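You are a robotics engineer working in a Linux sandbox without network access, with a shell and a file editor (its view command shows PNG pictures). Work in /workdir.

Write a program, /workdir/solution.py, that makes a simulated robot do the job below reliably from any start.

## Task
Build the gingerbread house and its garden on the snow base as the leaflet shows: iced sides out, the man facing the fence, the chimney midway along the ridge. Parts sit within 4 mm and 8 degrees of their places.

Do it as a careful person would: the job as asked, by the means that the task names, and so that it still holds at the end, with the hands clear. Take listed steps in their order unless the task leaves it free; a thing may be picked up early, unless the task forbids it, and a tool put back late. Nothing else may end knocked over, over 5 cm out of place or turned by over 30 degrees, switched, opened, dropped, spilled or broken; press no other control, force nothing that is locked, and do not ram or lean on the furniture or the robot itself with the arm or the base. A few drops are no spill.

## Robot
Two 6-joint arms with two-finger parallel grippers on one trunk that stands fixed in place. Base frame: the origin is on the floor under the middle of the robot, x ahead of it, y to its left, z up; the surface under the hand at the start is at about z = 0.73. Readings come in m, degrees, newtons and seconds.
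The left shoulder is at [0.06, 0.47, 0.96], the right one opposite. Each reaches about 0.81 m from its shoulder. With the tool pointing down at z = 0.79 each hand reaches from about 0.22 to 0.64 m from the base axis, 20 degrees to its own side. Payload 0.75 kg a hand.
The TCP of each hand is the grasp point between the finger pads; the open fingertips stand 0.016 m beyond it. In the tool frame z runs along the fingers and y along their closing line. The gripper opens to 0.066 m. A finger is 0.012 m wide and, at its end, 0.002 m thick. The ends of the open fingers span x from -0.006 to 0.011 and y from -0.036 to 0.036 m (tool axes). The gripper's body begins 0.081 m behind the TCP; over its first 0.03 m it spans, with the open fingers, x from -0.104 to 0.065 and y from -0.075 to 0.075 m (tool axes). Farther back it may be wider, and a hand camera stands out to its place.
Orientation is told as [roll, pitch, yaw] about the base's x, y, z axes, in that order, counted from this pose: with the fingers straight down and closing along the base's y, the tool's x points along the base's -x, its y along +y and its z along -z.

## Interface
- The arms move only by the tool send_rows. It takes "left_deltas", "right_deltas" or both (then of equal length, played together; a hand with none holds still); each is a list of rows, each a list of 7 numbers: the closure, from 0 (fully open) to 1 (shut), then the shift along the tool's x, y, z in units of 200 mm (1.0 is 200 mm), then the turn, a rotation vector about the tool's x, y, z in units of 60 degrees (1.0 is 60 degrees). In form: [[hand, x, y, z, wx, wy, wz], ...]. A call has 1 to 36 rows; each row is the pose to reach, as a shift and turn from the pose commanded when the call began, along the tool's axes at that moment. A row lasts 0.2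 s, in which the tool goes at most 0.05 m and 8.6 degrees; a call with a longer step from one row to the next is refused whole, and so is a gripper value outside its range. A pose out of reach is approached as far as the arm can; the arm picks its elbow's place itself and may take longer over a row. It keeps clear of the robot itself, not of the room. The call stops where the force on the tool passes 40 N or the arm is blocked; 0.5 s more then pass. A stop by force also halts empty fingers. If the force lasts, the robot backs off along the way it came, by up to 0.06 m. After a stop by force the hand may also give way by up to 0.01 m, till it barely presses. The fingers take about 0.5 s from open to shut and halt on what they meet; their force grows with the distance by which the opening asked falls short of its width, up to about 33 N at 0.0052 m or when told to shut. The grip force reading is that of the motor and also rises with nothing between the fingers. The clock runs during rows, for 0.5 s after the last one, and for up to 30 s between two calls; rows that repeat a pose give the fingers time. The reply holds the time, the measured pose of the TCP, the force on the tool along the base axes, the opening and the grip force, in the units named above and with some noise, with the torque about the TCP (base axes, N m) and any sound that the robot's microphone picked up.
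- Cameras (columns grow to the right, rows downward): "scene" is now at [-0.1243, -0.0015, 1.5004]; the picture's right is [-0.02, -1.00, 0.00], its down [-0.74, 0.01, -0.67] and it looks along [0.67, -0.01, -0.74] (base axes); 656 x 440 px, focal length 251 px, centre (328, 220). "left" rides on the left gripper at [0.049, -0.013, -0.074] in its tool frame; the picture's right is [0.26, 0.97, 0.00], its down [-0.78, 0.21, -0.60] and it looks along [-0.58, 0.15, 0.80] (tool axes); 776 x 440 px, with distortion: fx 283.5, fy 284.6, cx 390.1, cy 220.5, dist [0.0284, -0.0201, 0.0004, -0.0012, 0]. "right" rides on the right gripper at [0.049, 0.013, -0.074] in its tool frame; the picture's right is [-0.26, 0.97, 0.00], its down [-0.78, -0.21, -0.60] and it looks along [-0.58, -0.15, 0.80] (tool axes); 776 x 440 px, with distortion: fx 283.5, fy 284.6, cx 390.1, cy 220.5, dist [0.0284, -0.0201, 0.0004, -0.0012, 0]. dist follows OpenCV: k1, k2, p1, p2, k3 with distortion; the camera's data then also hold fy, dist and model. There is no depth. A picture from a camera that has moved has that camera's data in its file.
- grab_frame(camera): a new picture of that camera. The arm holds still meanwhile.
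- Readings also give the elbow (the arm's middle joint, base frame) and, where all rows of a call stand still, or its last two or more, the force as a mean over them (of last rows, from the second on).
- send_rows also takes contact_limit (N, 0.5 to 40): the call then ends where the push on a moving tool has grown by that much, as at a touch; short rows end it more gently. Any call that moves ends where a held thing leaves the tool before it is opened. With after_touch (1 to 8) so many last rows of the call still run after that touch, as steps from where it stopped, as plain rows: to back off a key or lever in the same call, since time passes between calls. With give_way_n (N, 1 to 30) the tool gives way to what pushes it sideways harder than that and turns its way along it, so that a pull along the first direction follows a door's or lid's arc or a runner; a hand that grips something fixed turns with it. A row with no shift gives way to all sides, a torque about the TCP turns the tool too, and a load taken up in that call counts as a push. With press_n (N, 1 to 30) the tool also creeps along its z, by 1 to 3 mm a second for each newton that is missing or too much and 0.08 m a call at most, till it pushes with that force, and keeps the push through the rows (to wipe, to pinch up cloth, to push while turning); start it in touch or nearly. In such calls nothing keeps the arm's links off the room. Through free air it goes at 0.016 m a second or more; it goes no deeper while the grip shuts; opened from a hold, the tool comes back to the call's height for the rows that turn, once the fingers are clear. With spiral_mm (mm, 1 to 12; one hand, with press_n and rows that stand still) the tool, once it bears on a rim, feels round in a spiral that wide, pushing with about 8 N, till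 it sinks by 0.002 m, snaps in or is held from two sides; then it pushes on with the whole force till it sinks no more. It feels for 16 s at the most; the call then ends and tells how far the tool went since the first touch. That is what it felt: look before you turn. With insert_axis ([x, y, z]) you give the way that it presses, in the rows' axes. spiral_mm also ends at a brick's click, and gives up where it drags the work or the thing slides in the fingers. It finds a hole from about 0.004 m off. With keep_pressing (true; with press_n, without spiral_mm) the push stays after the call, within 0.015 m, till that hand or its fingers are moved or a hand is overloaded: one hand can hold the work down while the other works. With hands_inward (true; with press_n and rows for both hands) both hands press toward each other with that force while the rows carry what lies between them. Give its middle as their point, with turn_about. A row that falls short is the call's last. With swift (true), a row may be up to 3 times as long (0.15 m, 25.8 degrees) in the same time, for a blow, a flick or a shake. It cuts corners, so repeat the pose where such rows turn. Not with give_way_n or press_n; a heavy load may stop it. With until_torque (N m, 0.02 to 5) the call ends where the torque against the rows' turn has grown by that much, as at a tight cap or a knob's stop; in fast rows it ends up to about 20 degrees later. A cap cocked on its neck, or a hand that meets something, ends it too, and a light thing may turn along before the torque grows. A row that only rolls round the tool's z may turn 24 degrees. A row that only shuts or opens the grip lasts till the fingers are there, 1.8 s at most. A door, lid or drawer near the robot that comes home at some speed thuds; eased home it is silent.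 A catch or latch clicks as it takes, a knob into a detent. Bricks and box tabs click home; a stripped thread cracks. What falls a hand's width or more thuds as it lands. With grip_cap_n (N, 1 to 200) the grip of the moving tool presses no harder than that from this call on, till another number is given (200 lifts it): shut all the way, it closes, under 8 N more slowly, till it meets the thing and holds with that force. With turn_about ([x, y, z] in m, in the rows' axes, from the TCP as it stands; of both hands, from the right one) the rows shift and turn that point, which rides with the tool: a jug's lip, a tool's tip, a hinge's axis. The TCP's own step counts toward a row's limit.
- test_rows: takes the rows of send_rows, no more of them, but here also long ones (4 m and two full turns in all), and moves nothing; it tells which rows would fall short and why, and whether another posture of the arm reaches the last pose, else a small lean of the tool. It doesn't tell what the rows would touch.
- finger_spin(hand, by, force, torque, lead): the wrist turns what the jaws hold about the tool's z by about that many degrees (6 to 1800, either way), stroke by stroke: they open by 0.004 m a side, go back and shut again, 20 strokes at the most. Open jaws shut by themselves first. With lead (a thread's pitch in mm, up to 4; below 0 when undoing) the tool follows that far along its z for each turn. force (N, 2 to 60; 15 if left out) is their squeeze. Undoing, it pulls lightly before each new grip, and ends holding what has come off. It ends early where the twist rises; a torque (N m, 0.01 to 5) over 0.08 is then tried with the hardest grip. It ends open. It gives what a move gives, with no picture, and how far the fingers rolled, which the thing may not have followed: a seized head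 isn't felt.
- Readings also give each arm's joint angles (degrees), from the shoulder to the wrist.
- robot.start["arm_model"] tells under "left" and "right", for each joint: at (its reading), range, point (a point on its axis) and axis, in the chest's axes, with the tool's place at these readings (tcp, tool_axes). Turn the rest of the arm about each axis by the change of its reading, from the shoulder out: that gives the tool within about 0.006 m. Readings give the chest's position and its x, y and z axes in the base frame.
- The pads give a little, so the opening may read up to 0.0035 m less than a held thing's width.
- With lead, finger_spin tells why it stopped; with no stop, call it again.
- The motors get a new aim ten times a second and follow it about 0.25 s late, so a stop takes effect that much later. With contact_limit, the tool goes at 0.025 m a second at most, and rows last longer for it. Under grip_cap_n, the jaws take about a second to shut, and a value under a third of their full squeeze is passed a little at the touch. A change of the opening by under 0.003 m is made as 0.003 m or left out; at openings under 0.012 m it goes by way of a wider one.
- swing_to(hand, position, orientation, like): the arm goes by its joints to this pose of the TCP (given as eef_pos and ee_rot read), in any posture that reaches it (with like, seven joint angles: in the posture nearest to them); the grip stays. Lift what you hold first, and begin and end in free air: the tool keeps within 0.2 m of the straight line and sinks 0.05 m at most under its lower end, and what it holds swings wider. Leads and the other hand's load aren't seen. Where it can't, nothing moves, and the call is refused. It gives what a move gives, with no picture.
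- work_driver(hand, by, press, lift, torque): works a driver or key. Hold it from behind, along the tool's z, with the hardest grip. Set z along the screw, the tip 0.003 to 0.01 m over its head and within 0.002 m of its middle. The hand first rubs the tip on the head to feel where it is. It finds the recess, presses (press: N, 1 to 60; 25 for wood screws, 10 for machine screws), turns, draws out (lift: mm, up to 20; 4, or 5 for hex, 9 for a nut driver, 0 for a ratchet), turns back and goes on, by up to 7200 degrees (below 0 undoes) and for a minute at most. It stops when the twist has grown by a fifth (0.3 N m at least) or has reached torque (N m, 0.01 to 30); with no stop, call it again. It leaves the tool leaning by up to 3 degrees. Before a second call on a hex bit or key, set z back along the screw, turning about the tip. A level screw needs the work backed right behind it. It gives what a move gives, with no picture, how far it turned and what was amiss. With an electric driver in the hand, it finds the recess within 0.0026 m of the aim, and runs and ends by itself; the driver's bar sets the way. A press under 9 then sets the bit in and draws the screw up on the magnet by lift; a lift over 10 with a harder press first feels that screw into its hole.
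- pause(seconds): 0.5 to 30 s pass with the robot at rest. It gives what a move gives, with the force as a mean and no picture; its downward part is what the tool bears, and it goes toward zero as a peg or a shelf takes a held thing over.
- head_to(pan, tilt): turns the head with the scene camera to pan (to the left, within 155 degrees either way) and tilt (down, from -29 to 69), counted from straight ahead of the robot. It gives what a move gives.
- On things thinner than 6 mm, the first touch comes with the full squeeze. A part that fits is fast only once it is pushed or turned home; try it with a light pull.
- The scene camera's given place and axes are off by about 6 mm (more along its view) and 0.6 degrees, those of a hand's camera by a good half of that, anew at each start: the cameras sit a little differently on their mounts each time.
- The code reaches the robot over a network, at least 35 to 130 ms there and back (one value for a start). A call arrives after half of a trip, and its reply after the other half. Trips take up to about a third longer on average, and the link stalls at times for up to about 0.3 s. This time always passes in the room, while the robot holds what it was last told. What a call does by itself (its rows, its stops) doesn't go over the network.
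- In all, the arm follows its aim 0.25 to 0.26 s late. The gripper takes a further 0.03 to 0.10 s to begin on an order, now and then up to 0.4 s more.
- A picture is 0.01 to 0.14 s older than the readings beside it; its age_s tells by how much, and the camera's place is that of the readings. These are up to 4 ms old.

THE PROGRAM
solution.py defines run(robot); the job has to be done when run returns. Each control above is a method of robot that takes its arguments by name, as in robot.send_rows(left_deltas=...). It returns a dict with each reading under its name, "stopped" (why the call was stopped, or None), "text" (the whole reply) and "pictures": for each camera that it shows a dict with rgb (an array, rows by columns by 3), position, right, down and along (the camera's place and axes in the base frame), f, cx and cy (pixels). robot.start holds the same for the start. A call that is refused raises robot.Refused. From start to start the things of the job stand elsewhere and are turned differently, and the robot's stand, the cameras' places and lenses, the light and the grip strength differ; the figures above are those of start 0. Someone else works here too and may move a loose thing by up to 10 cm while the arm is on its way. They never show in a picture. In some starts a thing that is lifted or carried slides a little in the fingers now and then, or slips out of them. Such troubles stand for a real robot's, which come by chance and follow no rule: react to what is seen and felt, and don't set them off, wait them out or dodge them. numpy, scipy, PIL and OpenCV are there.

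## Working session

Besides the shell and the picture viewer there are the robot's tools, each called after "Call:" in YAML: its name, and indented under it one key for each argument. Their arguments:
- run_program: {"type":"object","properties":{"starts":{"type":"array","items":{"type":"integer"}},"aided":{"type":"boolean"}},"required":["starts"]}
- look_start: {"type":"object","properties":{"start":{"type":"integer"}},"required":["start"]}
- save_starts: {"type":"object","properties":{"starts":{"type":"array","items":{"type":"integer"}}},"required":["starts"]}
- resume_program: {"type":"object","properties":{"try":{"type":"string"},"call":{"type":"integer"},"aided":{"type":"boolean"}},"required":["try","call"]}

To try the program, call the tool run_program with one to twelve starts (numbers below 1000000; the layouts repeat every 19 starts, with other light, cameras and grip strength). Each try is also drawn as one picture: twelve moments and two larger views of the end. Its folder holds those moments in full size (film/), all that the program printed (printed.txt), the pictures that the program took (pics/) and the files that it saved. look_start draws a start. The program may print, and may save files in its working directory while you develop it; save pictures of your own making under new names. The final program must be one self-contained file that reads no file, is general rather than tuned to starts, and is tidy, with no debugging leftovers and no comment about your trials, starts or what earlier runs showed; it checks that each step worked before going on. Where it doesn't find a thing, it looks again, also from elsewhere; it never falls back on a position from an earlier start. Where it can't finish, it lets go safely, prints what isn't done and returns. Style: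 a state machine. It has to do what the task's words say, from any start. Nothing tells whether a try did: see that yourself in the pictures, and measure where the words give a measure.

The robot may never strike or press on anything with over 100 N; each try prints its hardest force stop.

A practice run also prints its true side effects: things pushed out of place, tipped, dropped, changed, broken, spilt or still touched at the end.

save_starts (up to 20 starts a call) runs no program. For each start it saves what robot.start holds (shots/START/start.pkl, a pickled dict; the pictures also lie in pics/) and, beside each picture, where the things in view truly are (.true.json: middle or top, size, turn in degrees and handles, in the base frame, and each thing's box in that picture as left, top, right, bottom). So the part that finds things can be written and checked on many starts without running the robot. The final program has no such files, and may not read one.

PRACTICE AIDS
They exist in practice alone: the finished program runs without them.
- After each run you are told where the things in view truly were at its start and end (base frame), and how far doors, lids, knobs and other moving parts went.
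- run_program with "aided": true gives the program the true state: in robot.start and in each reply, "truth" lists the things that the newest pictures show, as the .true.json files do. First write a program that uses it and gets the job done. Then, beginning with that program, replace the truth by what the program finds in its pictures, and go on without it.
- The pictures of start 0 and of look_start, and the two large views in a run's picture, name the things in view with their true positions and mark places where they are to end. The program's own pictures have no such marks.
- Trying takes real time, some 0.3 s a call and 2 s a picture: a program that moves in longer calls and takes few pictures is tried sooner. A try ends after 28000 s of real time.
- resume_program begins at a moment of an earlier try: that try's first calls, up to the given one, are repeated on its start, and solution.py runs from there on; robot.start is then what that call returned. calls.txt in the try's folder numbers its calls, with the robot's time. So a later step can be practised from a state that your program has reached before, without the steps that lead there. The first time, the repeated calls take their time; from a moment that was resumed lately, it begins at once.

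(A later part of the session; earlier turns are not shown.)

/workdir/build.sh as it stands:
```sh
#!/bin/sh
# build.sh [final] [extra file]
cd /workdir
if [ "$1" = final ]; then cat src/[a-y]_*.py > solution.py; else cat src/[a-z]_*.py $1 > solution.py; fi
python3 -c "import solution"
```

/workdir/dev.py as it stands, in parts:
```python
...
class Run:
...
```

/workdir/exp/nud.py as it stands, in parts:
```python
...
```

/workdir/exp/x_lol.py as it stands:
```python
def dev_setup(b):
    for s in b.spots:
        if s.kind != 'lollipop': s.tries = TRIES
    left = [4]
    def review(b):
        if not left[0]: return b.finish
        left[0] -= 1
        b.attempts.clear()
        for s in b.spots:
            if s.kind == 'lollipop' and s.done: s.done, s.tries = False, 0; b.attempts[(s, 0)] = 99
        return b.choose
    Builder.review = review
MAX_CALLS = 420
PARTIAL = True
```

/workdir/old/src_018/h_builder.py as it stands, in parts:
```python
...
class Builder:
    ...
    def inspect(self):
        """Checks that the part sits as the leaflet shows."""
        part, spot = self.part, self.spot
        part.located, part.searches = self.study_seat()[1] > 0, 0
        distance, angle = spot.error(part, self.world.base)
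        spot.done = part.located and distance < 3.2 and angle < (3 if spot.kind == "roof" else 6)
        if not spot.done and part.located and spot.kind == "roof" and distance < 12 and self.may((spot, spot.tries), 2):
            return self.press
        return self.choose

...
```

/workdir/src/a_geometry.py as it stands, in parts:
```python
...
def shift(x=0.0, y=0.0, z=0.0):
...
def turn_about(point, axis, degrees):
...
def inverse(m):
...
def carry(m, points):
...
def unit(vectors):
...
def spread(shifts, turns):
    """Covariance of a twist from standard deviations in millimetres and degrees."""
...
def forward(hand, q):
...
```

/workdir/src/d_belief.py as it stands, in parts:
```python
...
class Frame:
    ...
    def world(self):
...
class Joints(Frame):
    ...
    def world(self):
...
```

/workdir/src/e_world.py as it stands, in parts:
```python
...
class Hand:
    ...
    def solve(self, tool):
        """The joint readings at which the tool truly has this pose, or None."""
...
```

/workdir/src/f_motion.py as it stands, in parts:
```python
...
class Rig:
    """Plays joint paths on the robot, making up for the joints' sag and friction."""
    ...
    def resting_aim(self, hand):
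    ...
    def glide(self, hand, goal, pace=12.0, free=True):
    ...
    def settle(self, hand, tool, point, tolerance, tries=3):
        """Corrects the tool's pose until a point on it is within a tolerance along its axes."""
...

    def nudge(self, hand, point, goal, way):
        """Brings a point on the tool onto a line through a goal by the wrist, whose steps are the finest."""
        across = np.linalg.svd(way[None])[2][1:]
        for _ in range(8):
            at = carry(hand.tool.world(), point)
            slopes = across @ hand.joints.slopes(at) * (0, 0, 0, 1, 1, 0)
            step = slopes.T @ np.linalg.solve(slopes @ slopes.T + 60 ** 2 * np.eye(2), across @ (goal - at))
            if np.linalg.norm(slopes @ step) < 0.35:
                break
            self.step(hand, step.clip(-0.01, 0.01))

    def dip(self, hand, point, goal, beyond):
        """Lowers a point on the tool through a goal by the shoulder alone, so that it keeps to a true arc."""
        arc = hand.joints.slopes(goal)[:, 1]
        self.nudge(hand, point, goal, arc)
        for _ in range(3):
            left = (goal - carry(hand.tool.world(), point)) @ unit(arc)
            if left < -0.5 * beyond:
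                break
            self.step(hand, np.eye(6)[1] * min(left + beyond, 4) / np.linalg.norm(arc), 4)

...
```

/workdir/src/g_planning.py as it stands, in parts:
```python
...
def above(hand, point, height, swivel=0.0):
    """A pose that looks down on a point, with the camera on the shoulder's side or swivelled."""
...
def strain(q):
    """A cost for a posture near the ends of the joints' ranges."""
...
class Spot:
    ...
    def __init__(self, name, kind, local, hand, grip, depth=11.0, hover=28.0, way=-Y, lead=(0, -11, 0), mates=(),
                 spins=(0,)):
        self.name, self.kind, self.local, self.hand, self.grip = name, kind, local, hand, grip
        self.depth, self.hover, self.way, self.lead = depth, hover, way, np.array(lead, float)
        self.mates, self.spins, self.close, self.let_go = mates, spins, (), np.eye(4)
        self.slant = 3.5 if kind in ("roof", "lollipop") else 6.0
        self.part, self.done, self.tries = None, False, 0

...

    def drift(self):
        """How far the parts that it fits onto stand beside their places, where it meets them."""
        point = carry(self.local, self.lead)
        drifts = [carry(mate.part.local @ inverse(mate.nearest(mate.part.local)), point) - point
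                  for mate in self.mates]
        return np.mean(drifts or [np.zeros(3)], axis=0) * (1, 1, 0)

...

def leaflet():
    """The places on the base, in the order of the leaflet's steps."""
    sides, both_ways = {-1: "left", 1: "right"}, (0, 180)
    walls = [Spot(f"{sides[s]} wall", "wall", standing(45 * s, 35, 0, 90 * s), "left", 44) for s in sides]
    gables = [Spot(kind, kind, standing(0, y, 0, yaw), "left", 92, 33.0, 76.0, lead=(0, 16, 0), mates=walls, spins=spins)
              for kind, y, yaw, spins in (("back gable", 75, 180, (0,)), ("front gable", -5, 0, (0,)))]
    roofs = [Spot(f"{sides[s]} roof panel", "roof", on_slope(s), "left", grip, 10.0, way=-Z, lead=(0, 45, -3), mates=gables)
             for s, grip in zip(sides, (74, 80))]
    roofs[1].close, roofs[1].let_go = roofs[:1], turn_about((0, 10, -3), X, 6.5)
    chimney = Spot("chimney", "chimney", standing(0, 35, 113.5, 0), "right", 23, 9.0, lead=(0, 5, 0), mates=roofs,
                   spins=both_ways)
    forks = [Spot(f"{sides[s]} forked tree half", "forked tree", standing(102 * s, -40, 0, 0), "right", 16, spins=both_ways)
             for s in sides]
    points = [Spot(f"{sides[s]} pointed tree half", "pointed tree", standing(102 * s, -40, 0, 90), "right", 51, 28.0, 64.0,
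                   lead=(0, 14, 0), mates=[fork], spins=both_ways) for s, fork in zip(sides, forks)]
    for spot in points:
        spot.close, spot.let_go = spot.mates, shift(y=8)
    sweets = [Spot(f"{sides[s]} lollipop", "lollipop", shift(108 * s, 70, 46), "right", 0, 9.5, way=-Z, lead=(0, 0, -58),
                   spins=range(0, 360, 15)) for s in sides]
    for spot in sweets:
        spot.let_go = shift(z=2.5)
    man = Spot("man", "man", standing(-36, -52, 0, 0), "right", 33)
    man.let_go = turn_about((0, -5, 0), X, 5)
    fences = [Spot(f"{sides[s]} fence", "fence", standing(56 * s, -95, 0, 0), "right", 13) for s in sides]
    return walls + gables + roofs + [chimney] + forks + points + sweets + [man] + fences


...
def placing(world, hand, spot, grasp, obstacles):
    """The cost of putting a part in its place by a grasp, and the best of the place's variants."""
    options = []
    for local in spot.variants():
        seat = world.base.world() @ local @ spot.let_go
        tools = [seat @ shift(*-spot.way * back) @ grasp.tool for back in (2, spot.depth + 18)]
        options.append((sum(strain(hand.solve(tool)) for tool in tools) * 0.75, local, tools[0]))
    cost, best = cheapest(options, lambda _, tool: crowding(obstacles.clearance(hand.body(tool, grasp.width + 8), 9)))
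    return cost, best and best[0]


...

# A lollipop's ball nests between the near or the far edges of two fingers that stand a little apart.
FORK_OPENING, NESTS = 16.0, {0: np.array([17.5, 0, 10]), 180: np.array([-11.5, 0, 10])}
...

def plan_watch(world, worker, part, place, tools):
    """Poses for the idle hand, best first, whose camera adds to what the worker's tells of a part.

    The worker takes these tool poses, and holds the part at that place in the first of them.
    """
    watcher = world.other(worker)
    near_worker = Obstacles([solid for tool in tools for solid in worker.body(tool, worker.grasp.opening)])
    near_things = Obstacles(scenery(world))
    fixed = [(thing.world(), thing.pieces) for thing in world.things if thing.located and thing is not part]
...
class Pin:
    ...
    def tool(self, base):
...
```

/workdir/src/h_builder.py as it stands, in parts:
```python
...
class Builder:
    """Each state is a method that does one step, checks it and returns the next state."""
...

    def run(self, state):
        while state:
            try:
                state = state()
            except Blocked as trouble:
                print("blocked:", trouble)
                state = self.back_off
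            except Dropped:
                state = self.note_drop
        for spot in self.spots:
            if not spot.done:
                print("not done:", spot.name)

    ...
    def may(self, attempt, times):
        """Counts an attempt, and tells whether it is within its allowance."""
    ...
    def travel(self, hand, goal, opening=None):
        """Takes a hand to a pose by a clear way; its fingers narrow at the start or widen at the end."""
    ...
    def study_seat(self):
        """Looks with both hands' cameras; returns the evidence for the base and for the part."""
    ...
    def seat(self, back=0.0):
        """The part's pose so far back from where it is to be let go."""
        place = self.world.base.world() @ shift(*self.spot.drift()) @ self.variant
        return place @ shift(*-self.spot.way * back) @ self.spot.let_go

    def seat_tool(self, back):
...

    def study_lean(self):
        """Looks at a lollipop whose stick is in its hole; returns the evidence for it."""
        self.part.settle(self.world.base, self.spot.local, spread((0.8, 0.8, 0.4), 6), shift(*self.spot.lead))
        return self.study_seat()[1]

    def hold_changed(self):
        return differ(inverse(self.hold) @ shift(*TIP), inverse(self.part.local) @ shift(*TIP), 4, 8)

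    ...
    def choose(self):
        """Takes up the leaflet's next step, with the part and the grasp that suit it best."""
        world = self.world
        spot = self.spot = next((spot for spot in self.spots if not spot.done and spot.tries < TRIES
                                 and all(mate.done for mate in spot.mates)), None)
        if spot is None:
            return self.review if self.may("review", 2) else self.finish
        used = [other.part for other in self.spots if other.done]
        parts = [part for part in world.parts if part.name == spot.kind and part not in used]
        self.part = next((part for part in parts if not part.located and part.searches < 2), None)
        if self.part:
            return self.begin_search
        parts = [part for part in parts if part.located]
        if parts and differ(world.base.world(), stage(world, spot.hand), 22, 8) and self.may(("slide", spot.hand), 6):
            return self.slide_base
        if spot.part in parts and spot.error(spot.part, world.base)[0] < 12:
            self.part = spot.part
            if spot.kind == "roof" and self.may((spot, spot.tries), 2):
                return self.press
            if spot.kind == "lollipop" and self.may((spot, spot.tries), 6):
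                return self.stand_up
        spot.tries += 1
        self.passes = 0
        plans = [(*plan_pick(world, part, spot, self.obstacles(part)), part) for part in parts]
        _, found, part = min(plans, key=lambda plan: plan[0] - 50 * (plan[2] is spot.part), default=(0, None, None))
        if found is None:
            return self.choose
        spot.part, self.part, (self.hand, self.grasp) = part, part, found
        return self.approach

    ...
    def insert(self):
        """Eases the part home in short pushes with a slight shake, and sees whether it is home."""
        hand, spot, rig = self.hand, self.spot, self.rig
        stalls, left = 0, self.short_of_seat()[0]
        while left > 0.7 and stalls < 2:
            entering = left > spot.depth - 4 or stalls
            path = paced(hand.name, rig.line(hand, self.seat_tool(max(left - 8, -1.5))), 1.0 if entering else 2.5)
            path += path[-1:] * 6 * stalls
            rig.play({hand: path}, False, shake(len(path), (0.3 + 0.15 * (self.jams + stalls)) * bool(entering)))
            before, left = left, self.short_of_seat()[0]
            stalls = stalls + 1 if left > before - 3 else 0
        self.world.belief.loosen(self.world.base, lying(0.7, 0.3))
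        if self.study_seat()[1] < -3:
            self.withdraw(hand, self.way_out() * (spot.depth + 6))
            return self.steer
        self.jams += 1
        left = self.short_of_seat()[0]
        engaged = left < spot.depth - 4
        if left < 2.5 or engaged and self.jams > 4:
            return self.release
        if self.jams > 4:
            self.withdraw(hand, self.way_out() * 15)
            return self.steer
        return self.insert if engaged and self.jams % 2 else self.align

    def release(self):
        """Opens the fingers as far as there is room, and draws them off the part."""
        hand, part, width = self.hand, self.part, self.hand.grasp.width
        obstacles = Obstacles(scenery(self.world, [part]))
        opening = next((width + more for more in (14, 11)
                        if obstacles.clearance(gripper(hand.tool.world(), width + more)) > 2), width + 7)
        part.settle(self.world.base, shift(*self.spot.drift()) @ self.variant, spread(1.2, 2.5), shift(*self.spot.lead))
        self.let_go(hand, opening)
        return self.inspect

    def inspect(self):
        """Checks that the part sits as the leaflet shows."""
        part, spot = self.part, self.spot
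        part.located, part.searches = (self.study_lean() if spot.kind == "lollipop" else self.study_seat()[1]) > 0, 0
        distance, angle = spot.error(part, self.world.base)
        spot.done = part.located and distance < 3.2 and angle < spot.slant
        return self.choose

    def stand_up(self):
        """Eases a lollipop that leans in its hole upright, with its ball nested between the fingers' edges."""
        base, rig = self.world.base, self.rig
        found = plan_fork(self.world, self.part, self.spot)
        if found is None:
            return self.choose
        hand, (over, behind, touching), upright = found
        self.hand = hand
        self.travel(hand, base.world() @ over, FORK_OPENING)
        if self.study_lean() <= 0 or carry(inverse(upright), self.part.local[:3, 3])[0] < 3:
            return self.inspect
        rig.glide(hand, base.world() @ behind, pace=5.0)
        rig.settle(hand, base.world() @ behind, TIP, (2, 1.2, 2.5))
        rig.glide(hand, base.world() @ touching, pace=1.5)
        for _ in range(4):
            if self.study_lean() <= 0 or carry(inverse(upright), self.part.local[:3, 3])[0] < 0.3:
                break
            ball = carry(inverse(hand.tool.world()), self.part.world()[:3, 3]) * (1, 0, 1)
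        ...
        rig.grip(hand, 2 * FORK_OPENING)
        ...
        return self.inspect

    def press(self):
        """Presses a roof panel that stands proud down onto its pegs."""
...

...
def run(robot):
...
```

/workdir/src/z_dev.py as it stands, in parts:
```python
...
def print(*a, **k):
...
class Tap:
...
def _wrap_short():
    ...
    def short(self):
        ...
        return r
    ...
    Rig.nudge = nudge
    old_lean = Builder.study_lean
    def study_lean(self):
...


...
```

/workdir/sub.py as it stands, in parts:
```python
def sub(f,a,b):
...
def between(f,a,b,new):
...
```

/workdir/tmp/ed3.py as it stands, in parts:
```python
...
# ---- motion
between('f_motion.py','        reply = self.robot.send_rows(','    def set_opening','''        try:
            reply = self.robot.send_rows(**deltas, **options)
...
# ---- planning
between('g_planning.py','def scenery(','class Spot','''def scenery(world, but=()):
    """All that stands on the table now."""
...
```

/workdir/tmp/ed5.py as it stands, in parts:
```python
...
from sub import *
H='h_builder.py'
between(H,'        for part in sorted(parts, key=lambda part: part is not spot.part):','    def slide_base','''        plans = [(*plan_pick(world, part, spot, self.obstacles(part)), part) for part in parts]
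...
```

```bash
cd /workdir
cat > tmp/e.py <<'EOF'
from sub import *
between('g_planning.py', "# A lollipop's ball nests", 'def plan_watch(', '')
between('h_builder.py', '    def stand_up(', '    def press(', '')
between('h_builder.py', '        if spot.part in parts and spot.error', '        spot.tries += 1\n', '')
sub('h_builder.py', '''angle < spot.slant
        return self.choose
''', '''angle < spot.slant
        if not spot.done and part.located and spot.kind == "roof" and distance < 12 and self.may((spot, spot.tries), 2):
            return self.press
        return self.choose
''')
between('h_builder.py', '    def study_lean(', '    def hold_changed(', '')
sub('h_builder.py', '(self.study_lean() if spot.kind == "lollipop" else self.study_seat()[1]) > 0', 'self.study_seat()[1] > 0')
sub('h_builder.py', '''        part.settle(self.world.base, shift(*self.spot.drift()) @ self.variant, spread(1.2, 2.5), shift(*self.spot.lead))
''', '''        doubt = spread((0.8, 0.8, 0.4), 6) if part.name == "lollipop" else spread(1.2, 2.5)
        part.settle(self.world.base, shift(*self.spot.drift()) @ self.variant, doubt, shift(*self.spot.lead))
''')
sub('h_builder.py', '''        place = self.world.base.world() @ shift(*self.spot.drift()) @ self.variant
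        return place @ shift(*-self.spot.way * back) @ self.spot.let_go
''', '''        return self.world.base.world() @ shift(*self.spot.drift()) @ self.spot.short(self.variant, back)
''')
sub('h_builder.py', '''            return self.release
        if self.jams > 4:''', '''            return self.lodge if spot.kind == "lollipop" else self.release
        if self.jams > 4:''')
sub('h_builder.py', '''    def release(self):''', '''    def lodge(self):
        """Lays a lollipop's stick into a corner of its wide hole, where alone it stays nearly upright."""
        rim = carry(self.seat(self.spot.depth), self.spot.lead)
        self.rig.snug(self.hand, rim, self.world.base.world()[:3, :3] @ CORNER * 4)
        return self.release

    def release(self):''')
sub('g_planning.py', '''    def drift(self):''', '''    def short(self, variant, back):
        """A variant's pose so far back from where it is let go."""
        return self.local @ shift(*-self.way * back) @ self.let_go @ inverse(self.local) @ variant

    def drift(self):''')
sub('g_planning.py', '''        seat = world.base.world() @ local @ spot.let_go
        tools = [seat @ shift(*-spot.way * back) @ grasp.tool for back in (2, spot.depth + 18)]
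''', '''        tools = [world.base.world() @ spot.short(local, back) @ grasp.tool for back in (2, spot.depth + 18)]
''')
sub('g_planning.py', 'spot.let_go = shift(z=2.5)', 'spot.let_go = shift(z=2.5) @ turn_about(spot.lead, np.cross(Z, CORNER), 2.0)')
sub('g_planning.py', '''def leaflet():''', '''CORNER = unit(X + Y)  # of a lollipop's hole


def leaflet():''')
sub('g_planning.py', '3.5 if kind in ("roof", "lollipop") else 6.0', '{"roof": 3.0, "lollipop": 4.2}.get(kind, 6.0)')
between('f_motion.py', '    def nudge(', '    def dip(', '''    def wrist_step(self, hand, point, move, way):
        """The turn of the wrist that moves a point on the tool so far, across a way."""
        across = np.linalg.svd(way[None])[2][1:]
        slopes = across @ hand.joints.slopes(point) * (0, 0, 0, 1, 1, 0)
        return slopes.T @ np.linalg.solve(slopes @ slopes.T + 60 ** 2 * np.eye(2), across @ move)

    def nudge(self, hand, point, goal, way):
        """Brings a point on the tool onto a line through a goal by the wrist, whose steps are the finest."""
        for _ in range(6):
            at = carry(hand.tool.world(), point)
            if np.linalg.norm(np.cross(goal - at, unit(way))) < 0.5:
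                break
            self.step(hand, self.wrist_step(hand, at, goal - at, way).clip(-0.01, 0.01))

    def snug(self, hand, point, move):
        """Moves a held part sideways against a stop by the wrist, and takes the strain off again."""
        step = self.wrist_step(hand, point, move, Z)
        self.step(hand, step, 4)
        self.call({hand: [np.where(step, self.resting_aim(hand), self.aim[hand.name])] * 2})

''')
between('z_dev.py', '    old_lean = Builder.study_lean', 'def run(', '''    old_snug, old_grip = Rig.snug, Rig.grip
    def snug(self, hand, point, move):
        p = carry(inverse(hand.tool.world()), point); B = self.world.base.world(); old_call = self.call
        def lean(): return np.degrees((B[:3, :3].T @ hand.held.world()[:3, 2])[:2])
        def at(): return B[:3, :3].T @ (carry(hand.tool.world(), p) - point)
        def call(*a, **k):
            old_call(*a, **k); print('      snug #%d' % TAP.n, 'lean', lean(), 'moved', at(), 'strain', np.degrees(self.aim[hand.name] - self.resting_aim(hand))[3:5] * 10, 'rim', carry(inverse(B) @ hand.held.world(), (0, 0, -48)) - (108 * np.sign(carry(inverse(B), point)[0]), 70, -2))
        self.call = call; old_snug(self, hand, point, move); del self.call
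        def grip(h, opening, **k):
            del self.grip; old_grip(self, h, opening, **k); print('      snug #%d' % TAP.n, 'opened', at())
        self.grip = grip
    Rig.snug = snug


''')
EOF
PYTHONPATH=/workdir python3 tmp/e.py; sed -i 's/; b.attempts\[(s, 0)\] = 99//' exp/x_lol.py; ./build.sh exp/x_lol.py; grep -n "def turn_about" -A3 src/a_geometry.py; grep -n "def turn(" -A3 src/a_geometry.py
```

```text
40:def turn_about(point, axis, degrees):
41-    return shift(*point) @ turn(axis, degrees) @ shift(*-np.asarray(point, float))
42-
43-
36:def turn(axis, degrees):
37-    return pose(spin(np.radians(degrees) * np.asarray(axis, float)))
38-
39-
```

Call:
run_program:
  starts: [2,18]
  aided: true

```text
start 2: the program ran to its end; ended at 553 s after 423 calls; force stops 0; side effects: house pop is still touched; picture: runs/023_start2/film.png
truly, at the start (base frame, m): snow base middle [0.449, -0.002, 0.746], turned -117.0 degrees; gingerbread side wall middle [0.357, 0.335, 0.776], turned -90.0 degrees; gingerbread side wall middle [0.409, 0.335, 0.776], turned -90.0 degrees; gingerbread front gable middle [0.617, 0.335, 0.797], turned -90.0 degrees; gingerbread back gable middle [0.565, 0.335, 0.797], turned -90.0 degrees; gingerbread roof panel middle [0.461, 0.335, 0.784], turned -90.0 degrees; gingerbread roof panel middle [0.513, 0.335, 0.784], turned -90.0 degrees; gingerbread chimney middle [0.567, -0.325, 0.773], turned -90.0 degrees; forked tree half middle [0.432, -0.235, 0.771], turned -90.0 degrees; pointed tree half middle [0.497, -0.235, 0.774], turned -90.0 degrees; forked tree half middle [0.432, -0.325, 0.771], turned -90.0 degrees; pointed tree half middle [0.497, -0.325, 0.774], turned -90.0 degrees; gingerbread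 fence middle [0.367, -0.231, 0.76], turned -90.0 degrees; gingerbread fence middle [0.367, -0.329, 0.76], turned -90.0 degrees; gingerbread man middle [0.562, -0.223, 0.771], turned -90.0 degrees; red lollipop middle [0.629, -0.315, 0.772], turned -90.0 degrees
truly, at the end (base frame, m): snow base middle [0.425, 0.002, 0.746], turned -39.0 degrees; gingerbread side wall middle [0.357, 0.335, 0.776], turned -90.0 degrees; gingerbread side wall middle [0.409, 0.335, 0.776], turned -90.0 degrees; gingerbread front gable middle [0.617, 0.335, 0.797], turned -90.0 degrees; gingerbread back gable middle [0.565, 0.335, 0.797], turned -90.0 degrees; gingerbread roof panel middle [0.461, 0.335, 0.784], turned -90.0 degrees; gingerbread roof panel middle [0.513, 0.335, 0.784], turned -90.0 degrees; forked tree half middle [0.432, -0.235, 0.771], turned -90.0 degrees; pointed tree half middle [0.497, -0.235, 0.774], turned -90.0 degrees; forked tree half middle [0.432, -0.325, 0.771], turned -90.0 degrees; pointed tree half middle [0.497, -0.325, 0.774], turned -90.0 degrees; gingerbread fence middle [0.367, -0.231, 0.76], turned -90.0 degrees; gingerbread fence middle [0.367, -0.329, 0.76], turned -90.0 degrees; red lollipop middle [0.554, -0.012, 0.785], turned -121.0 degrees; red lollipop middle [0.388, 0.124, 0.777], turned -3.0 degrees; gingerbread board middle [0.487, 0.035, 0.749], turned -90.0 degrees
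NOTES 92 left lolli j1 BAD; 151 left lolli j1 BAD; 215 right loll j1 BAD; 247 right loll j1 BAD; 302 right loll j1 BAD; 334 right loll j1 BAD; 367 right loll j1 BAD; 399 right loll j1 BAD; 422 not done: right lollipop
OFF ['right loll'] calls 423 t 553.4 real 933 cpu 60

start 18: the program ran to its end; ended at 548 s after 423 calls; force stops 0; side effects: house pop is still touched; picture: runs/023_start18/film.png
truly, at the start (base frame, m): snow base middle [0.451, 0.016, 0.746], turned -172.0 degrees; gingerbread side wall middle [0.357, 0.335, 0.776], turned -90.0 degrees; gingerbread side wall middle [0.409, 0.335, 0.776], turned -90.0 degrees; gingerbread front gable middle [0.617, 0.335, 0.797], turned -90.0 degrees; gingerbread back gable middle [0.565, 0.335, 0.797], turned -90.0 degrees; gingerbread roof panel middle [0.461, 0.335, 0.784], turned -90.0 degrees; gingerbread roof panel middle [0.513, 0.335, 0.784], turned -90.0 degrees; gingerbread chimney middle [0.567, -0.325, 0.773], turned -90.0 degrees; forked tree half middle [0.432, -0.235, 0.771], turned -90.0 degrees; pointed tree half middle [0.497, -0.235, 0.774], turned -90.0 degrees; forked tree half middle [0.432, -0.325, 0.771], turned -90.0 degrees; pointed tree half middle [0.497, -0.325, 0.774], turned -90.0 degrees; gingerbread fence middle [0.367, -0.231, 0.76], turned -90.0 degrees; gingerbread fence middle [0.367, -0.329, 0.76], turned -90.0 degrees; gingerbread man middle [0.562, -0.223, 0.771], turned -90.0 degrees; red lollipop middle [0.629, -0.315, 0.772], turned -90.0 degrees
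truly, at the end (base frame, m): snow base middle [0.429, -0.002, 0.746], turned -38.0 degrees; gingerbread side wall middle [0.357, 0.335, 0.776], turned -90.0 degrees; gingerbread side wall middle [0.409, 0.335, 0.776], turned -90.0 degrees; gingerbread front gable middle [0.617, 0.335, 0.797], turned -90.0 degrees; gingerbread back gable middle [0.565, 0.335, 0.797], turned -90.0 degrees; gingerbread roof panel middle [0.461, 0.335, 0.784], turned -90.0 degrees; gingerbread roof panel middle [0.513, 0.335, 0.784], turned -90.0 degrees; gingerbread chimney middle [0.567, -0.325, 0.773], turned -90.0 degrees; forked tree half middle [0.432, -0.235, 0.771], turned -90.0 degrees; pointed tree half middle [0.497, -0.235, 0.774], turned -90.0 degrees; forked tree half middle [0.432, -0.325, 0.771], turned -90.0 degrees; pointed tree half middle [0.497, -0.325, 0.774], turned -90.0 degrees; gingerbread fence middle [0.367, -0.231, 0.76], turned -90.0 degrees; gingerbread fence middle [0.367, -0.329, 0.76], turned -90.0 degrees; gingerbread man middle [0.562, -0.223, 0.771], turned -90.0 degrees; red lollipop middle [0.389, 0.12, 0.777], turned -105.0 degrees
NOTES 169 right loll j1 BAD; 200 right loll j1 BAD; 298 right loll j1 BAD; 334 right loll j1 BAD; 367 right loll j1 BAD; 410 right loll j1 BAD; 422 not done: right lollipop
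OFF [] calls 423 t 547.7 real 944 cpu 57
```

```bash
cd /workdir; cat > exp/lol4.sh <<'EOF'
#!/bin/sh
grep -E "^ALIGN|snug #|RESULT|grasp" runs/$1/trace.txt | awk '/grasp/{h=substr($2,1,1); next} /^ALIGN/{printf "\n%s %s %s",substr($2,2,1),h,$5; q=0; next} /opened/{sub(/.*opened/,""); printf " O%s",$0; next} /snug/{q++; if(q==1){sub(/.*moved/,""); sub(/rim.*/,""); printf " M%s",$0} else {sub(/.*lean/,""); sub(/strain.*rim/,"rim"); sub(/moved/,""); printf " L%s",$0}; next} /RESULT/{sub(/true.*/,""); sub(/.*lollipop/,""); sub(/jams [0-9]/,""); printf " =>%s",$0}' | sed 's/  */ /g; s/\[ /[/g'
EOF
exp/lol4.sh 023_start2; exp/lol4.sh 023_start18
```

```text
l r 75 M [-0.5 0.5 -0.2] strain [-3.7 1.7] L [1.4 0.4] [-0.9 2.1 0.6] rim [-0.4 2.8 1.2] O [-0.5 2.5 0.8] => False [4.6 7.6] [0.4 4.5 0.5] 
l l 108
l l 120
l l 133 M [0.8 0.3 -0. ] strain [2.6 -0.8] L [0.8 0.9] [1.3 0.3 0. ] rim [2.6 0.6 0.8] O [2.7 0.1 -0. ] => False [4.5 7.6] [3.9 2.1 0.2] 
l l 164 M [1.9 0.7 -0. ] strain [-0.1 -2. ] L [0.7 0.7] [2.5 0.8 -0. ] rim [2.6 1.2 0.6] O [2.8 2.8 -0. ] => True [2.5 3.8] [2.1 1.4 0.3] 
r r 196 M [0.6 1.6 0.7] strain [-3.6 -1.9] L [0.9 0.7] [0.6 1.8 0.9] rim [1.1 1.3 1.8] O [0.4 2.9 3. ] => False [4.5 7.1] [2.4 3.8 0.6] 
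r l 231 M [1.3 0.6 0.5] strain [6.2 -0. ] L [0.7 1.3] [2.2 0.4 1. ] rim [1.7 0.4 1.7] O [2.5 0.5 1.1] => False [5.1 9. ] [3.9 3.3 0.4] 
r r 263
r r 272
r r 280 M [-0. 1.5 1.7] strain [-2.2 -7.8] L [1.2 1.3] [-0. 1.3 1.6] rim [-0.2 2.5 2.7] O [-0.9 1.8 1.2] => False [3.4 5.7] [0.7 3.3 0.6] 
r r 316 M [0.6 1. 1.2] strain [-7.8 -1.3] L [1.1 1.1] [0.3 1.1 1.2] rim [1. 2.1 2.4] O [0.6 1.3 1.5] => False [5.1 8.5] [3.3 3.9 0.6] 
r l 350 M [1.5 -0.1 0.8] strain [8.8 -6. ] L [0.8 1.5] [1.4 -0.3 0.7] rim [2.6 0.4 3.9] O [0.6 -1.1 0.6] => False [3.7 6.5] [3. 2.1 0.6] 
r r 383 M [-0.3 2.6 1. ] strain [0. 1.5] L [1.1 0.7] [-0.3 2.7 1. ] rim [0.2 3.7 3.2] O [3.7 2.1 0.8] => False [4.6 7.7] [1.9 4.1 0.6] 
r r 412
l r 97
l r 104
l r 116 M [0.6 0.4 0.5] strain [2.4 0.4] L [0.7 0.9] [0.5 0.5 0.7] rim [1.5 1.5 0.8] O [3.1 1.4 0.8] => True [1.8 2.3] [1.3 1.2 0.5] 
r r 148 M [0.7 1.8 0. ] strain [5.2 2.5] L [0.3 0.3] [1.4 2.2 0.1] rim [2. 2.1 0.9] O [1.5 2.3 0.6] => False [5.1 8.8] [2.5 4.4 0.6] 
r r 183 M [0.9 3.8 2.5] strain [2. -0.3] L [0.1 0.7] [1. 4.2 3.8] rim [1.3 3.7 4.6] O [1.1 4.3 4. ] => False [4.3 7.2] [0.7 4.2 0.7] 
r l 216
r l 223
r l 236
r l 248
r l 261
r l 273
r l 282 M [3.2 1.6 0.9] strain [2.1 4.4] L [0.3 0.6] [3.5 1.6 0.6] rim [5.3 1.3 1.5] O [4. 0.3 1. ] => False [4.2 6.2] [4. 1.3 0.5] 
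r r 314 M [1. 2.2 0.8] strain [2.6 3.6] L [0.3 0.6] [1.3 3.4 1.5] rim [2.4 4.7 2.5] O [0.9 4. 1.6] => False [5.1 7.8] [2.3 4.5 0.5] 
r l 350 M [1.7 1.7 1.9] strain [4.1 -1.5] L [0.8 0.6] [2.5 1.5 2.3] rim [3.1 1.5 3.2] O [2.4 2.8 2.2] => False [5.5 9. ] [3.7 4. 0.5] 
r l 380
r l 393 M [1.6 0.5 -0.2] strain [-9.1 1. ] L [0.7 0.5] [2. 0.4 -0.1] rim [3. 0.5 1.1] O [2.6 3.6 -0.2] => False [3.7 5.9] [3.6 0.7 0.7] 
```

```bash
cd /workdir; cat > exp/x_wrist.py <<'EOF'
def dev_setup(b):
    def probe():
        rig, hand = b.rig, b.world.hands['right']
        tool = above(hand, np.array([553., -11, 860]), 0.0)
        b.travel(hand, shift(z=20) @ tool, 22.0); rig.glide(hand, tool, pace=4.0)
        out = []
        def where(): return carry(forward('right', hand.joints.read), (0, 0, 0))
        def log(tag, cmd): out.append((tag, cmd, carry(inverse(T0), where())))
        T0 = forward('right', hand.joints.read)
        def hold(): rig.call({hand: [rig.aim['right']] * 3})
        rig.step(hand, np.zeros(6)); log('relax', 0); hold(); log('hold', 0)
        for j in (3, 4):
            total = 0
            for d in [0.15] * 10 + [-0.15] * 16 + [0.15] * 8:
                total += d
                rig.call({hand: [rig.aim['right'] + np.eye(6)[j] * np.radians(d)]}); log('j%d' % j, total)
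            hold(); log('hold', total); hold(); log('hold', total)
            rig.grip(hand, 36); log('open', total); rig.grip(hand, 22); log('shut', total)
        for j in (3, 4):
            for d in (1.0, -1.0, -1.0, 1.0):
                rig.call({hand: [rig.aim['right'] + np.eye(6)[j] * np.radians(d) * k / 4 for k in range(1, 5)]}); log('J%d' % j, d); hold(); log('hold', 0)
                rig.grip(hand, 36); log('open', 0); rig.grip(hand, 22); log('shut', 0)
        for o in out: print('PROBE', *o)
    return probe
PARTIAL = True
EOF
./build.sh exp/x_wrist.py
```

```text
(no output)
```

Call:
run_program:
  starts: [2]
  aided: true

```text
start 2: the program ran to its end; ended at 106 s after 113 calls; force stops 0; side effects: none; picture: runs/024_start2/film.png
truly, at the start (base frame, m): snow base middle [0.449, -0.002, 0.746], turned -117.0 degrees; gingerbread side wall middle [0.357, 0.335, 0.776], turned -90.0 degrees; gingerbread side wall middle [0.409, 0.335, 0.776], turned -90.0 degrees; gingerbread front gable middle [0.617, 0.335, 0.797], turned -90.0 degrees; gingerbread back gable middle [0.565, 0.335, 0.797], turned -90.0 degrees; gingerbread roof panel middle [0.461, 0.335, 0.784], turned -90.0 degrees; gingerbread roof panel middle [0.513, 0.335, 0.784], turned -90.0 degrees; gingerbread chimney middle [0.567, -0.325, 0.773], turned -90.0 degrees; forked tree half middle [0.432, -0.235, 0.771], turned -90.0 degrees; pointed tree half middle [0.497, -0.235, 0.774], turned -90.0 degrees; forked tree half middle [0.432, -0.325, 0.771], turned -90.0 degrees; pointed tree half middle [0.497, -0.325, 0.774], turned -90.0 degrees; gingerbread fence middle [0.367, -0.231, 0.76], turned -90.0 degrees; gingerbread fence middle [0.367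, -0.329, 0.76], turned -90.0 degrees; gingerbread man middle [0.562, -0.223, 0.771], turned -90.0 degrees; red lollipop middle [0.629, -0.315, 0.772], turned -90.0 degrees
truly, at the end (base frame, m): snow base middle [0.449, -0.002, 0.746], turned -117.0 degrees; gingerbread side wall middle [0.357, 0.335, 0.776], turned -90.0 degrees; gingerbread side wall middle [0.409, 0.335, 0.776], turned -90.0 degrees; gingerbread front gable middle [0.617, 0.335, 0.797], turned -90.0 degrees; gingerbread back gable middle [0.565, 0.335, 0.797], turned -90.0 degrees; gingerbread roof panel middle [0.461, 0.335, 0.784], turned -90.0 degrees; gingerbread roof panel middle [0.513, 0.335, 0.784], turned -90.0 degrees; gingerbread chimney middle [0.567, -0.325, 0.773], turned -90.0 degrees; forked tree half middle [0.432, -0.235, 0.771], turned -90.0 degrees; pointed tree half middle [0.497, -0.235, 0.774], turned -90.0 degrees; forked tree half middle [0.432, -0.325, 0.771], turned -90.0 degrees; pointed tree half middle [0.497, -0.325, 0.774], turned -90.0 degrees; gingerbread fence middle [0.367, -0.231, 0.76], turned -90.0 degrees; gingerbread fence middle [0.367, -0.329, 0.76], turned -90.0 degrees; gingerbread man middle [0.562, -0.223, 0.771], turned -90.0 degrees; gingerbread board middle [0.487, 0.035, 0.749], turned -90.0 degrees
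NOTES 112 not done: left lollipop; 112 not done: right lollipop
OFF [] calls 113 t 105.6 real 79 cpu 1
```

```bash
cd /workdir; grep PROBE runs/024_start2/trace.txt | python3 -c "
import sys,re
last=None
for l in sys.stdin:
    p=l.replace('[',' ').replace(']',' ').split(); tag=p[1]; v=[float(x) for x in p[2:]]
    if tag in('j3','j4'):
        if last!=tag: print('\n'+tag,end=' ')
        print('%.2f:%.1f'%(v[0],v[1 if tag=='j3' else 2]),end=' ')
    else:
        if tag[0]=='J' or last in('j3','j4'): print()
        print(tag,v[0] if tag[0]=='J' else '',v[1:],end=' ')
    last=tag
"; python3 - <<'EOF'
import pickle
L=pickle.load(open('/workdir/runs/024_start2/log.pkl','rb')); print(L['calls'][10][2]['text'][:700])
EOF
```

```text
relax  [0.5, 0.0, 1.7] hold  [0.5, 0.0, 1.7] 
j3 0.15:0.6 0.30:1.2 0.45:1.2 0.60:1.0 0.75:0.9 0.90:0.8 1.05:0.8 1.20:1.8 1.35:1.6 1.50:1.5 1.35:1.4 1.20:1.3 1.05:1.2 0.90:1.0 0.75:0.8 0.60:0.7 0.45:0.1 0.30:0.0 0.15:-0.1 -0.00:-0.3 -0.15:-0.3 -0.30:-0.5 -0.45:-0.0 -0.60:-0.0 -0.75:-0.2 -0.90:-0.2 -0.75:-0.3 -0.60:-0.3 -0.45:-0.2 -0.30:0.0 -0.15:-0.1 -0.00:-0.1 0.15:-0.2 0.30:-0.3 
hold  [-0.4, -0.2, 0.3] hold  [-0.5, -0.1, 0.2] open  [-0.3, 0.2, 0.1] shut  [-1.9, 0.4, -1.4] 
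j4 0.15:0.4 0.30:0.7 0.45:0.7 0.60:0.7 0.75:0.7 0.90:0.6 1.05:0.6 1.20:0.4 1.35:0.5 1.50:0.5 1.35:0.5 1.20:0.5 1.05:0.5 0.90:0.6 0.75:0.6 0.60:0.6 0.45:0.8 0.30:0.8 0.15:0.8 -0.00:0.8 -0.15:0.8 -0.30:0.6 -0.45:0.8 -0.60:0.8 -0.75:0.8 -0.90:0.8 -0.75:0.9 -0.60:0.7 -0.45:0.8 -0.30:0.9 -0.15:1.0 -0.00:0.9 0.15:0.9 0.30:0.9 
hold  [0.3, 0.9, -1.2] hold  [0.0, 1.0, -1.3] open  [0.1, 1.4, -1.6] shut  [-1.4, 1.3, -1.4] 
J3 1.0 [-0.7, 2.9, -1.5] hold  [-0.7, 2.9, -1.4] open  [-0.7, 3.3, -1.5] shut  [-0.7, 3.6, -1.5] 
J3 -1.0 [-1.5, 0.7, -1.5] hold  [-1.2, 0.6, -1.4] open  [-1.3, 1.1, -1.3] shut  [-1.1, 0.9, -1.3] 
J3 -1.0 [-2.5, -1.1, -2.8] hold  [-2.3, -1.3, -2.8] open  [-2.3, -1.6, -2.7] shut  [-2.3, -2.1, -2.6] 
J3 1.0 [-1.7, 0.1, -1.4] hold  [-1.5, 0.1, -1.3] open  [-0.8, 0.5, -0.5] shut  [-0.8, 0.9, -0.5] 
J4 1.0 [4.0, 0.8, -0.9] hold  [3.7, 0.8, -1.0] open  [3.7, 1.2, -1.2] shut  [4.4, 0.9, 0.1] 
J4 -1.0 [-0.9, 0.4, -1.6] hold  [-1.2, 0.4, -1.6] open  [-1.2, 0.9, -1.5] shut  [-0.5, 0.5, -1.6] 
J4 -1.0 [-3.0, 0.7, -1.7] hold  [-3.4, 0.7, -1.8] open  [-5.5, 0.7, -1.7] shut  [-6.1, 1.0, -1.7] 
J4 1.0 [-3.8, 0.9, -1.4] hold  [-3.5, 1.0, -1.4] open  [-3.1, 0.9, -1.2] shut  [-2.3, 1.0, -1.1] t: 12.0
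left_eef_pos: [0.3382, 0.099, 1.0322]
left_ee_rot: [0.7, 0.6, -0.4]
left_contact_force: [0.3, 0.1, -0.2]
left_ft_torque: [-0.01, 0.03, 0.03]
left_opening: 0.066
left_gripper_force: 0.1
left_joint angles: [53.1, 22.0, 0.0, 64.9, 0.2, 94.0, 52.7]
left_elbow: [0.1611, 0.3359, 1.216]
right_eef_pos: [0.5523, -0.0105, 0.8596]
right_ee_rot: [0.7, -29.5, 42.7]
right_contact_force: [2.4, 1.6, 0.8]
right_ft_torque: [-0.03, 0.06, 0.02]
right_opening: 0.0216
right_gripper_force: 0.2
right_joint angles: [42.8, 54.9, 0.0, 44.8, 0.9, 50.9, -0.5]
right_elbow: [0.2651, -0.2798, 1.0838]
right joints allow a turn about the tool's z of: [170.0, -170.0]
chest position: [0.0001, 0.0001, 0.96]
chest axes: 
```

```bash
cd /workdir; grep PROBE runs/024_start2/trace.txt | python3 -c "
import sys,re
last=None
for l in sys.stdin:
    p=l.replace('[',' ').replace(']',' ').split(); tag=p[1]; v=[float(x) for x in p[2:]]
    if tag in('j3','j4'):
        if last!=tag: print('\n'+tag,end=' ')
        print('%.2f:%.1f'%(v[0],v[2 if tag=='j3' else 1]),end=' ')
    last=tag
"; python3 - <<'EOF'
import sys; sys.path.insert(0,'/workdir')
from dev import *
r=Run('024_start2'); print()
for n in list(range(36,44))+list(range(72,84))+list(range(96,112)): c=r.calls[n][2]; print(n, c['right_joint angles'], np.array(c['right_eef_pos'])*1000, c['right_opening'])
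EOF
```

```text
j3 0.15:0.0 0.30:0.6 0.45:0.6 0.60:2.0 0.75:2.2 0.90:2.2 1.05:2.2 1.20:2.2 1.35:3.2 1.50:3.3 1.35:3.3 1.20:3.4 1.05:3.5 0.90:2.1 0.75:2.1 0.60:2.1 0.45:1.3 0.30:1.3 0.15:0.3 -0.00:0.2 -0.15:0.2 -0.30:-1.0 -0.45:-1.0 -0.60:-1.0 -0.75:-1.8 -0.90:-1.8 -0.75:-2.0 -0.60:-2.0 -0.45:-1.9 -0.30:-1.8 -0.15:-1.8 -0.00:-0.2 0.15:-0.1 0.30:-0.2 
j4 0.15:-1.9 0.30:-1.7 0.45:0.6 0.60:0.7 0.75:0.7 0.90:1.6 1.05:1.8 1.20:3.0 1.35:3.0 1.50:3.1 1.35:3.3 1.20:3.2 1.05:3.1 0.90:1.6 0.75:1.6 0.60:1.6 0.45:0.3 0.30:0.3 0.15:0.3 -0.00:-0.2 -0.15:-0.3 -0.30:-1.2 -0.45:-2.7 -0.60:-3.0 -0.75:-3.0 -0.90:-4.7 -0.75:-4.6 -0.60:-4.3 -0.45:-2.1 -0.30:-2.1 -0.15:-2.1 -0.00:-2.0 0.15:0.7 0.30:0.5 
36 [42.8, 54.8, 0.0, 45.0, 0.0, 50.4, -0.3] [554.6 -11.5 860.1] 0.0216
37 [42.8, 54.8, 0.0, 45.0, 0.0, 50.4, -0.3] [554.7 -11.5 860.2] 0.0216
38 [42.8, 54.8, 0.0, 45.0, 0.0, 50.4, -0.3] [554.7 -11.5 860.3] 0.0216
39 [42.8, 54.8, 0.0, 45.0, 0.0, 50.4, -0.3] [554.7 -11.4 860.4] 0.0216
40 [42.8, 54.8, 0.0, 45.0, 0.1, 50.5, -0.3] [554.4 -11.3 860.4] 0.0357
41 [42.8, 54.8, 0.0, 44.5, 0.2, 50.9, -0.3] [554.7 -10.7 862.5] 0.0216
42 [42.8, 54.8, 0.0, 44.5, 0.2, 50.9, -0.3] [554.7 -10.7 862.6] 0.0216
43 [42.8, 54.8, 0.0, 44.7, 0.2, 50.6, -0.3] [554.5 -10.4 861.9] 0.0216
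72 [42.9, 54.7, 0.0, 44.9, 0.2, 50.2, -0.3] [554.8  -9.8 861.8] 0.0216
73 [42.9, 54.7, 0.0, 45.0, 0.2, 50.1, -0.3] [554.8  -9.9 861.7] 0.0216
74 [42.9, 54.7, 0.0, 44.9, 0.2, 51.0, -0.3] [552.9 -11.7 860.7] 0.0216
75 [42.9, 54.7, 0.0, 44.8, 0.2, 51.1, -0.3] [552.9 -11.7 861. ] 0.0216
76 [42.9, 54.7, 0.0, 44.8, 0.2, 51.1, -0.3] [553.  -11.6 861.2] 0.0216
77 [42.9, 54.7, 0.0, 44.7, 0.2, 51.1, -0.3] [553.  -11.5 861.5] 0.0216
78 [42.9, 54.7, 0.0, 44.6, 0.4, 51.3, -0.4] [552.6 -11.3 861.6] 0.0357
79 [42.8, 54.7, 0.0, 44.7, 0.4, 50.8, -0.4] [553.8 -10.3 862.2] 0.0216
80 [42.8, 54.7, 0.0, 44.7, 1.0, 51.0, -0.2] [552.2  -9.6 862. ] 0.0216
81 [42.8, 54.7, 0.0, 44.7, 1.1, 51.0, -0.2] [552.2  -9.6 861.9] 0.0216
82 [42.8, 54.7, 0.0, 44.7, 1.2, 51.0, -0.2] [551.9  -9.3 862. ] 0.0357
83 [42.8, 54.7, 0.0, 44.7, 1.3, 51.0, -0.2] [551.7  -9.1 862. ] 0.0216
96 [42.8, 54.7, 0.0, 44.9, 0.3, 52.0, -0.3] [550.8 -13.8 859.2] 0.0216
97 [42.8, 54.7, 0.0, 44.8, 0.3, 52.0, -0.3] [550.9 -13.7 859.4] 0.0216
98 [42.8, 54.7, 0.0, 44.8, 0.5, 52.1, -0.4] [550.6 -13.4 859.5] 0.0357
99 [42.8, 54.7, 0.0, 45.0, 0.4, 51.8, -0.4] [550.9 -13.6 858. ] 0.0216
100 [42.8, 54.7, 0.0, 44.6, 0.3, 51.1, -0.4] [554.  -11.3 862.2] 0.0216
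101 [42.8, 54.7, 0.0, 44.6, 0.3, 51.0, -0.4] [554.2 -11.1 862.3] 0.0216
102 [42.8, 54.7, 0.0, 44.6, 0.4, 51.0, -0.4] [553.9 -10.8 862.2] 0.0357
103 [42.8, 54.7, 0.0, 44.6, 0.3, 51.2, -0.4] [553.7 -11.5 861.9] 0.0216
104 [42.8, 54.8, 0.0, 44.6, 0.3, 50.5, -0.4] [555.   -9.9 863.3] 0.0216
105 [42.8, 54.8, 0.0, 44.5, 0.3, 50.5, -0.4] [555.2  -9.8 863.6] 0.0216
106 [42.8, 54.8, 0.0, 44.5, 0.3, 49.8, -0.4] [556.6  -8.5 864.6] 0.0357
107 [42.8, 54.8, 0.0, 44.6, 0.5, 49.6, -0.5] [556.8  -7.9 864.8] 0.0216
108 [42.8, 54.8, 0.0, 44.6, 0.5, 50.2, -0.5] [555.5  -9.2 863.5] 0.0216
109 [42.8, 54.7, 0.0, 44.7, 0.5, 50.2, -0.5] [555.3  -9.3 863.2] 0.0216
110 [42.8, 54.7, 0.0, 44.7, 0.5, 50.2, -0.5] [555.1  -9.6 862.9] 0.0357
111 [42.8, 54.7, 0.0, 44.7, 0.5, 50.4, -0.5] [554.7  -9.9 862.4] 0.0216
```

```bash
cd /workdir; for s in 2 18; do grep -E "^ALIGN|nudge #|seat #|^INSERT" runs/023_start$s/trace.txt | awk '/^ALIGN/{printf "\n%s",$5; q=0; next} /^INSERT/{printf " IN"; q=2; next} /nudge/{q=1; printf " N%s",$3; sub(/.*\] \[/,"["); printf "%s",$0; next} q==1{n=$2; gsub(/[][]/," "); printf " %s s(%s %s %s) F(%s %s %s)",n,$3,$4,$5,$9,$10,$11}' | sed 's/  */ /g'; done; python3 exp/nud.py 023_start18 left 217-236 | cut -c1-120
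```

```text
75 N2[-0.1 0.3 -0.1 2.7] #83 s(-0.4 -0.4 7.2) F(-2.2, -2.9, 0.3) IN
108 N6[-0.4 0.6 0.3 2. ] #120 s(-1.1 -2.7 7.) F(-1.1, 0.5, 0.8)
120 N6[-0.6 -0.4 0.1 4.1] #133 s(0.6 -0.6 9.6) F(-1.6, 2.3, 10.2)
133 N4[-0.2 -0. 0. 2.7] #142 s(-0.2 -1.3 7.5) F(-1.9, 2.2, 0.5) IN
164 N1[-0. -0.4 -0.1 3.4] #171 s(-0.4 -1.2 6.) F(-0.5, -0.2, 1.0) IN
196 N5[ 0.1 -0.1 -0. 2.7] #206 s(1.4 0. 7.8) F(-1.7, -2.0, 0.8) IN
231 N1[-0.3 0.1 0.1 3.9] #238 s(0.1 -0.1 7.6) F(0.1, 1.6, 0.3) IN
263 N3[ 0.1 0.4 -0.1 2.9] #272 s(2.6 0.2 3.3) F(-5.1, -3.1, -0.4)
272 N1[-0.2 -0. 0.1 6.5] #280 s(-1.8 -0.2 10.1) F(-0.1, -0.5, 6.1)
280 N6[ 0.2 -0.3 -0. 6.1] #293 s(0.8 -0.6 6.4) F(0.9, 0.6, 1.4) IN
316 N2[ 0.2 0.3 -0.1 5.4] #325 s(0. 0.1 6.) F(-0.1, 0.0, 1.3) IN
350 N2[0.1 0.2 0. 3.4] #358 s(0. -0.2 5.4) F(-1.8, 2.1, 0.9) IN
383 N1[-0.4 0. 0.1 4.1] #390 s(1.8 -0.4 4.5) F(-4.9, -3.2, 0.7) IN
412 N4[-0.4 0. 0.1 3.2] #422 s(1.3 1.3 6.) F(-1.0, -1.8, 1.4)
97 N2[-0.1 0.3 -0.1 3.7] #104 s(1.3 1.1 8.1) F(-2.8, -4.3, 1.5)
104 N5[ 0. 0.3 -0.1 7.8] #116 s(-2.8 -1.5 9.1) F(-1.6, -2.1, 5.1)
116 N1[ 0.1 -0. -0. 6.4] #124 s(0.9 1.4 3.) F(-1.0, -3.2, 0.8) IN
148 N6[-1.1 -0.8 0.4 1.9] #160 s(0.3 -0.6 6.) F(1.8, 0.5, 1.1) IN
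183 N2[-0.1 -0.1 0. 5.4] #191 s(-0.6 -0. 6.9) F(-0.6, 1.3, 0.4) IN
216 N0[-0.3 -0.3 -0. 2.3] #223 s(-1. -2.7 4.7) F(-4.2, 3.6, 0.5)
223 N6[ 0.6 -0.3 -0.2 7.4] #236 s(0.3 0.9 9.5) F(-2.0, 2.3, 4.1)
236 N6[-0.5 0.8 0.3 1.1] #248 s(-0.8 -2.9 4.6) F(-5.7, 5.3, 0.7)
248 N6[ 1.2 -0.5 -0.4 5. ] #261 s(0.7 2.3 9.7) F(-2.7, 2.6, 5.3)
261 N6[-1.3 0.8 0.4 6.2] #273 s(-0.5 -2.6 6.4) F(-5.9, 5.3, 1.0)
273 N2[ 0.2 0.1 -0. 7.4] #282 s(1.9 2.2 9.8) F(-0.7, 0.8, 5.4)
282 N1[-0.3 0.1 0.1 6.7] #289 s(0.4 -0.1 4.3) F(2.8, -1.6, 0.2) IN
314 N5[ 0.1 0. -0. 2. ] #325 s(0.1 -0.4 5.) F(-0.5, -0.5, -0.3) IN
350 N2[-0.4 -0.3 0. 2.8] #358 s(0. -1.5 5.7) F(-2.6, 1.9, 0.7) IN
380 N6[-0.4 0.2 0.1 3.1] #393 s(0.9 0. 8.) F(-0.2, -0.8, 0.6)
393 N1[0. 0.4 0.1 7.7] #401 s(0.7 -0.9 5.8) F(-1.3, 1.5, 0.4) IN
217 5 cmd [-0.09  1.16  0.21  0.22 -1.09  0.19] got [-0.12  0.92  0.    0.59 -1.1   0.19] dt2.1
220 3 cmd [-0.01  0.49 -0.06 -0.12  0.53 -0.43] got [ 0.02  0.73 -0.11 -0.51  0.69 -0.02] dt2.0
221 1 cmd [ 0.   -1.97  0.01  0.2  -0.68 -0.17] got [ 0.   -0.05  0.05  0.33 -0.65 -0.38] dt0.7
222 4 cmd [ 0.12  2.17  0.42 -0.14  0.11  0.09] got [-0.    0.21  0.04 -0.11  0.07  0.02] dt1.6
223 4 cmd [-0.    0.2   0.01 -0.   -0.    0.  ] got [ 0.09  0.31 -0.09 -0.11  0.4   0.07] dt1.5
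224 3 cmd [ 0.01 -2.72 -0.25  0.1   0.59  0.12] got [-0.01 -0.65 -0.03 -0.1   0.37  0.32] dt1.2
227 1 cmd [-0.25  2.56 -1.86  0.72  1.61 -0.78] got [-0.05  0.26 -1.37  0.51  1.44 -0.61] dt1.3
228 1 cmd [ 0.12 -0.94  0.27 -0.43 -0.81  0.1 ] got [-0.08  0.09 -0.12  0.21 -0.63 -0.49] dt1.1
229 1 cmd [-0.    0.   -0.    0.35  0.57  0.01] got [-0.01 -0.04  0.12  0.39  0.12 -0.  ] dt1.1
230 1 cmd [ 0.   -0.    0.   -0.57 -0.19  0.  ] got [ 0.01  0.05 -0.11 -0.79  0.18  0.11] dt0.8
231 1 cmd [ 0.    0.   -0.    0.7  -0.25 -0.  ] got [-0.01 -0.05  0.05  0.7  -0.37  0.11] dt1.3
232 1 cmd [ 0.    0.   -0.   -0.54  0.57  0.  ] got [ 0.01  0.01  0.05 -0.33  0.56 -0.02] dt1.3
233 1 cmd [ 0.    0.   -0.    0.35 -0.69 -0.  ] got [-0.02 -0.03  0.02  0.22 -0.59 -0.11] dt0.9
234 4 cmd [ 0.    1.26  0.03 -0.16  0.16  0.  ] got [ 0.02  0.56 -0.11 -0.13  0.21  0.1 ] dt1.3
235 4 cmd [ 0.    0.31  0.01 -0.   -0.    0.  ] got [ 0.02  0.21 -0.32  0.01  0.09 -0.12] dt1.5
236 4 cmd [ 0.    0.29  0.   -0.   -0.    0.  ] got [ 0.02  0.04 -0.09 -0.08  0.08  0.12] dt1.7
```

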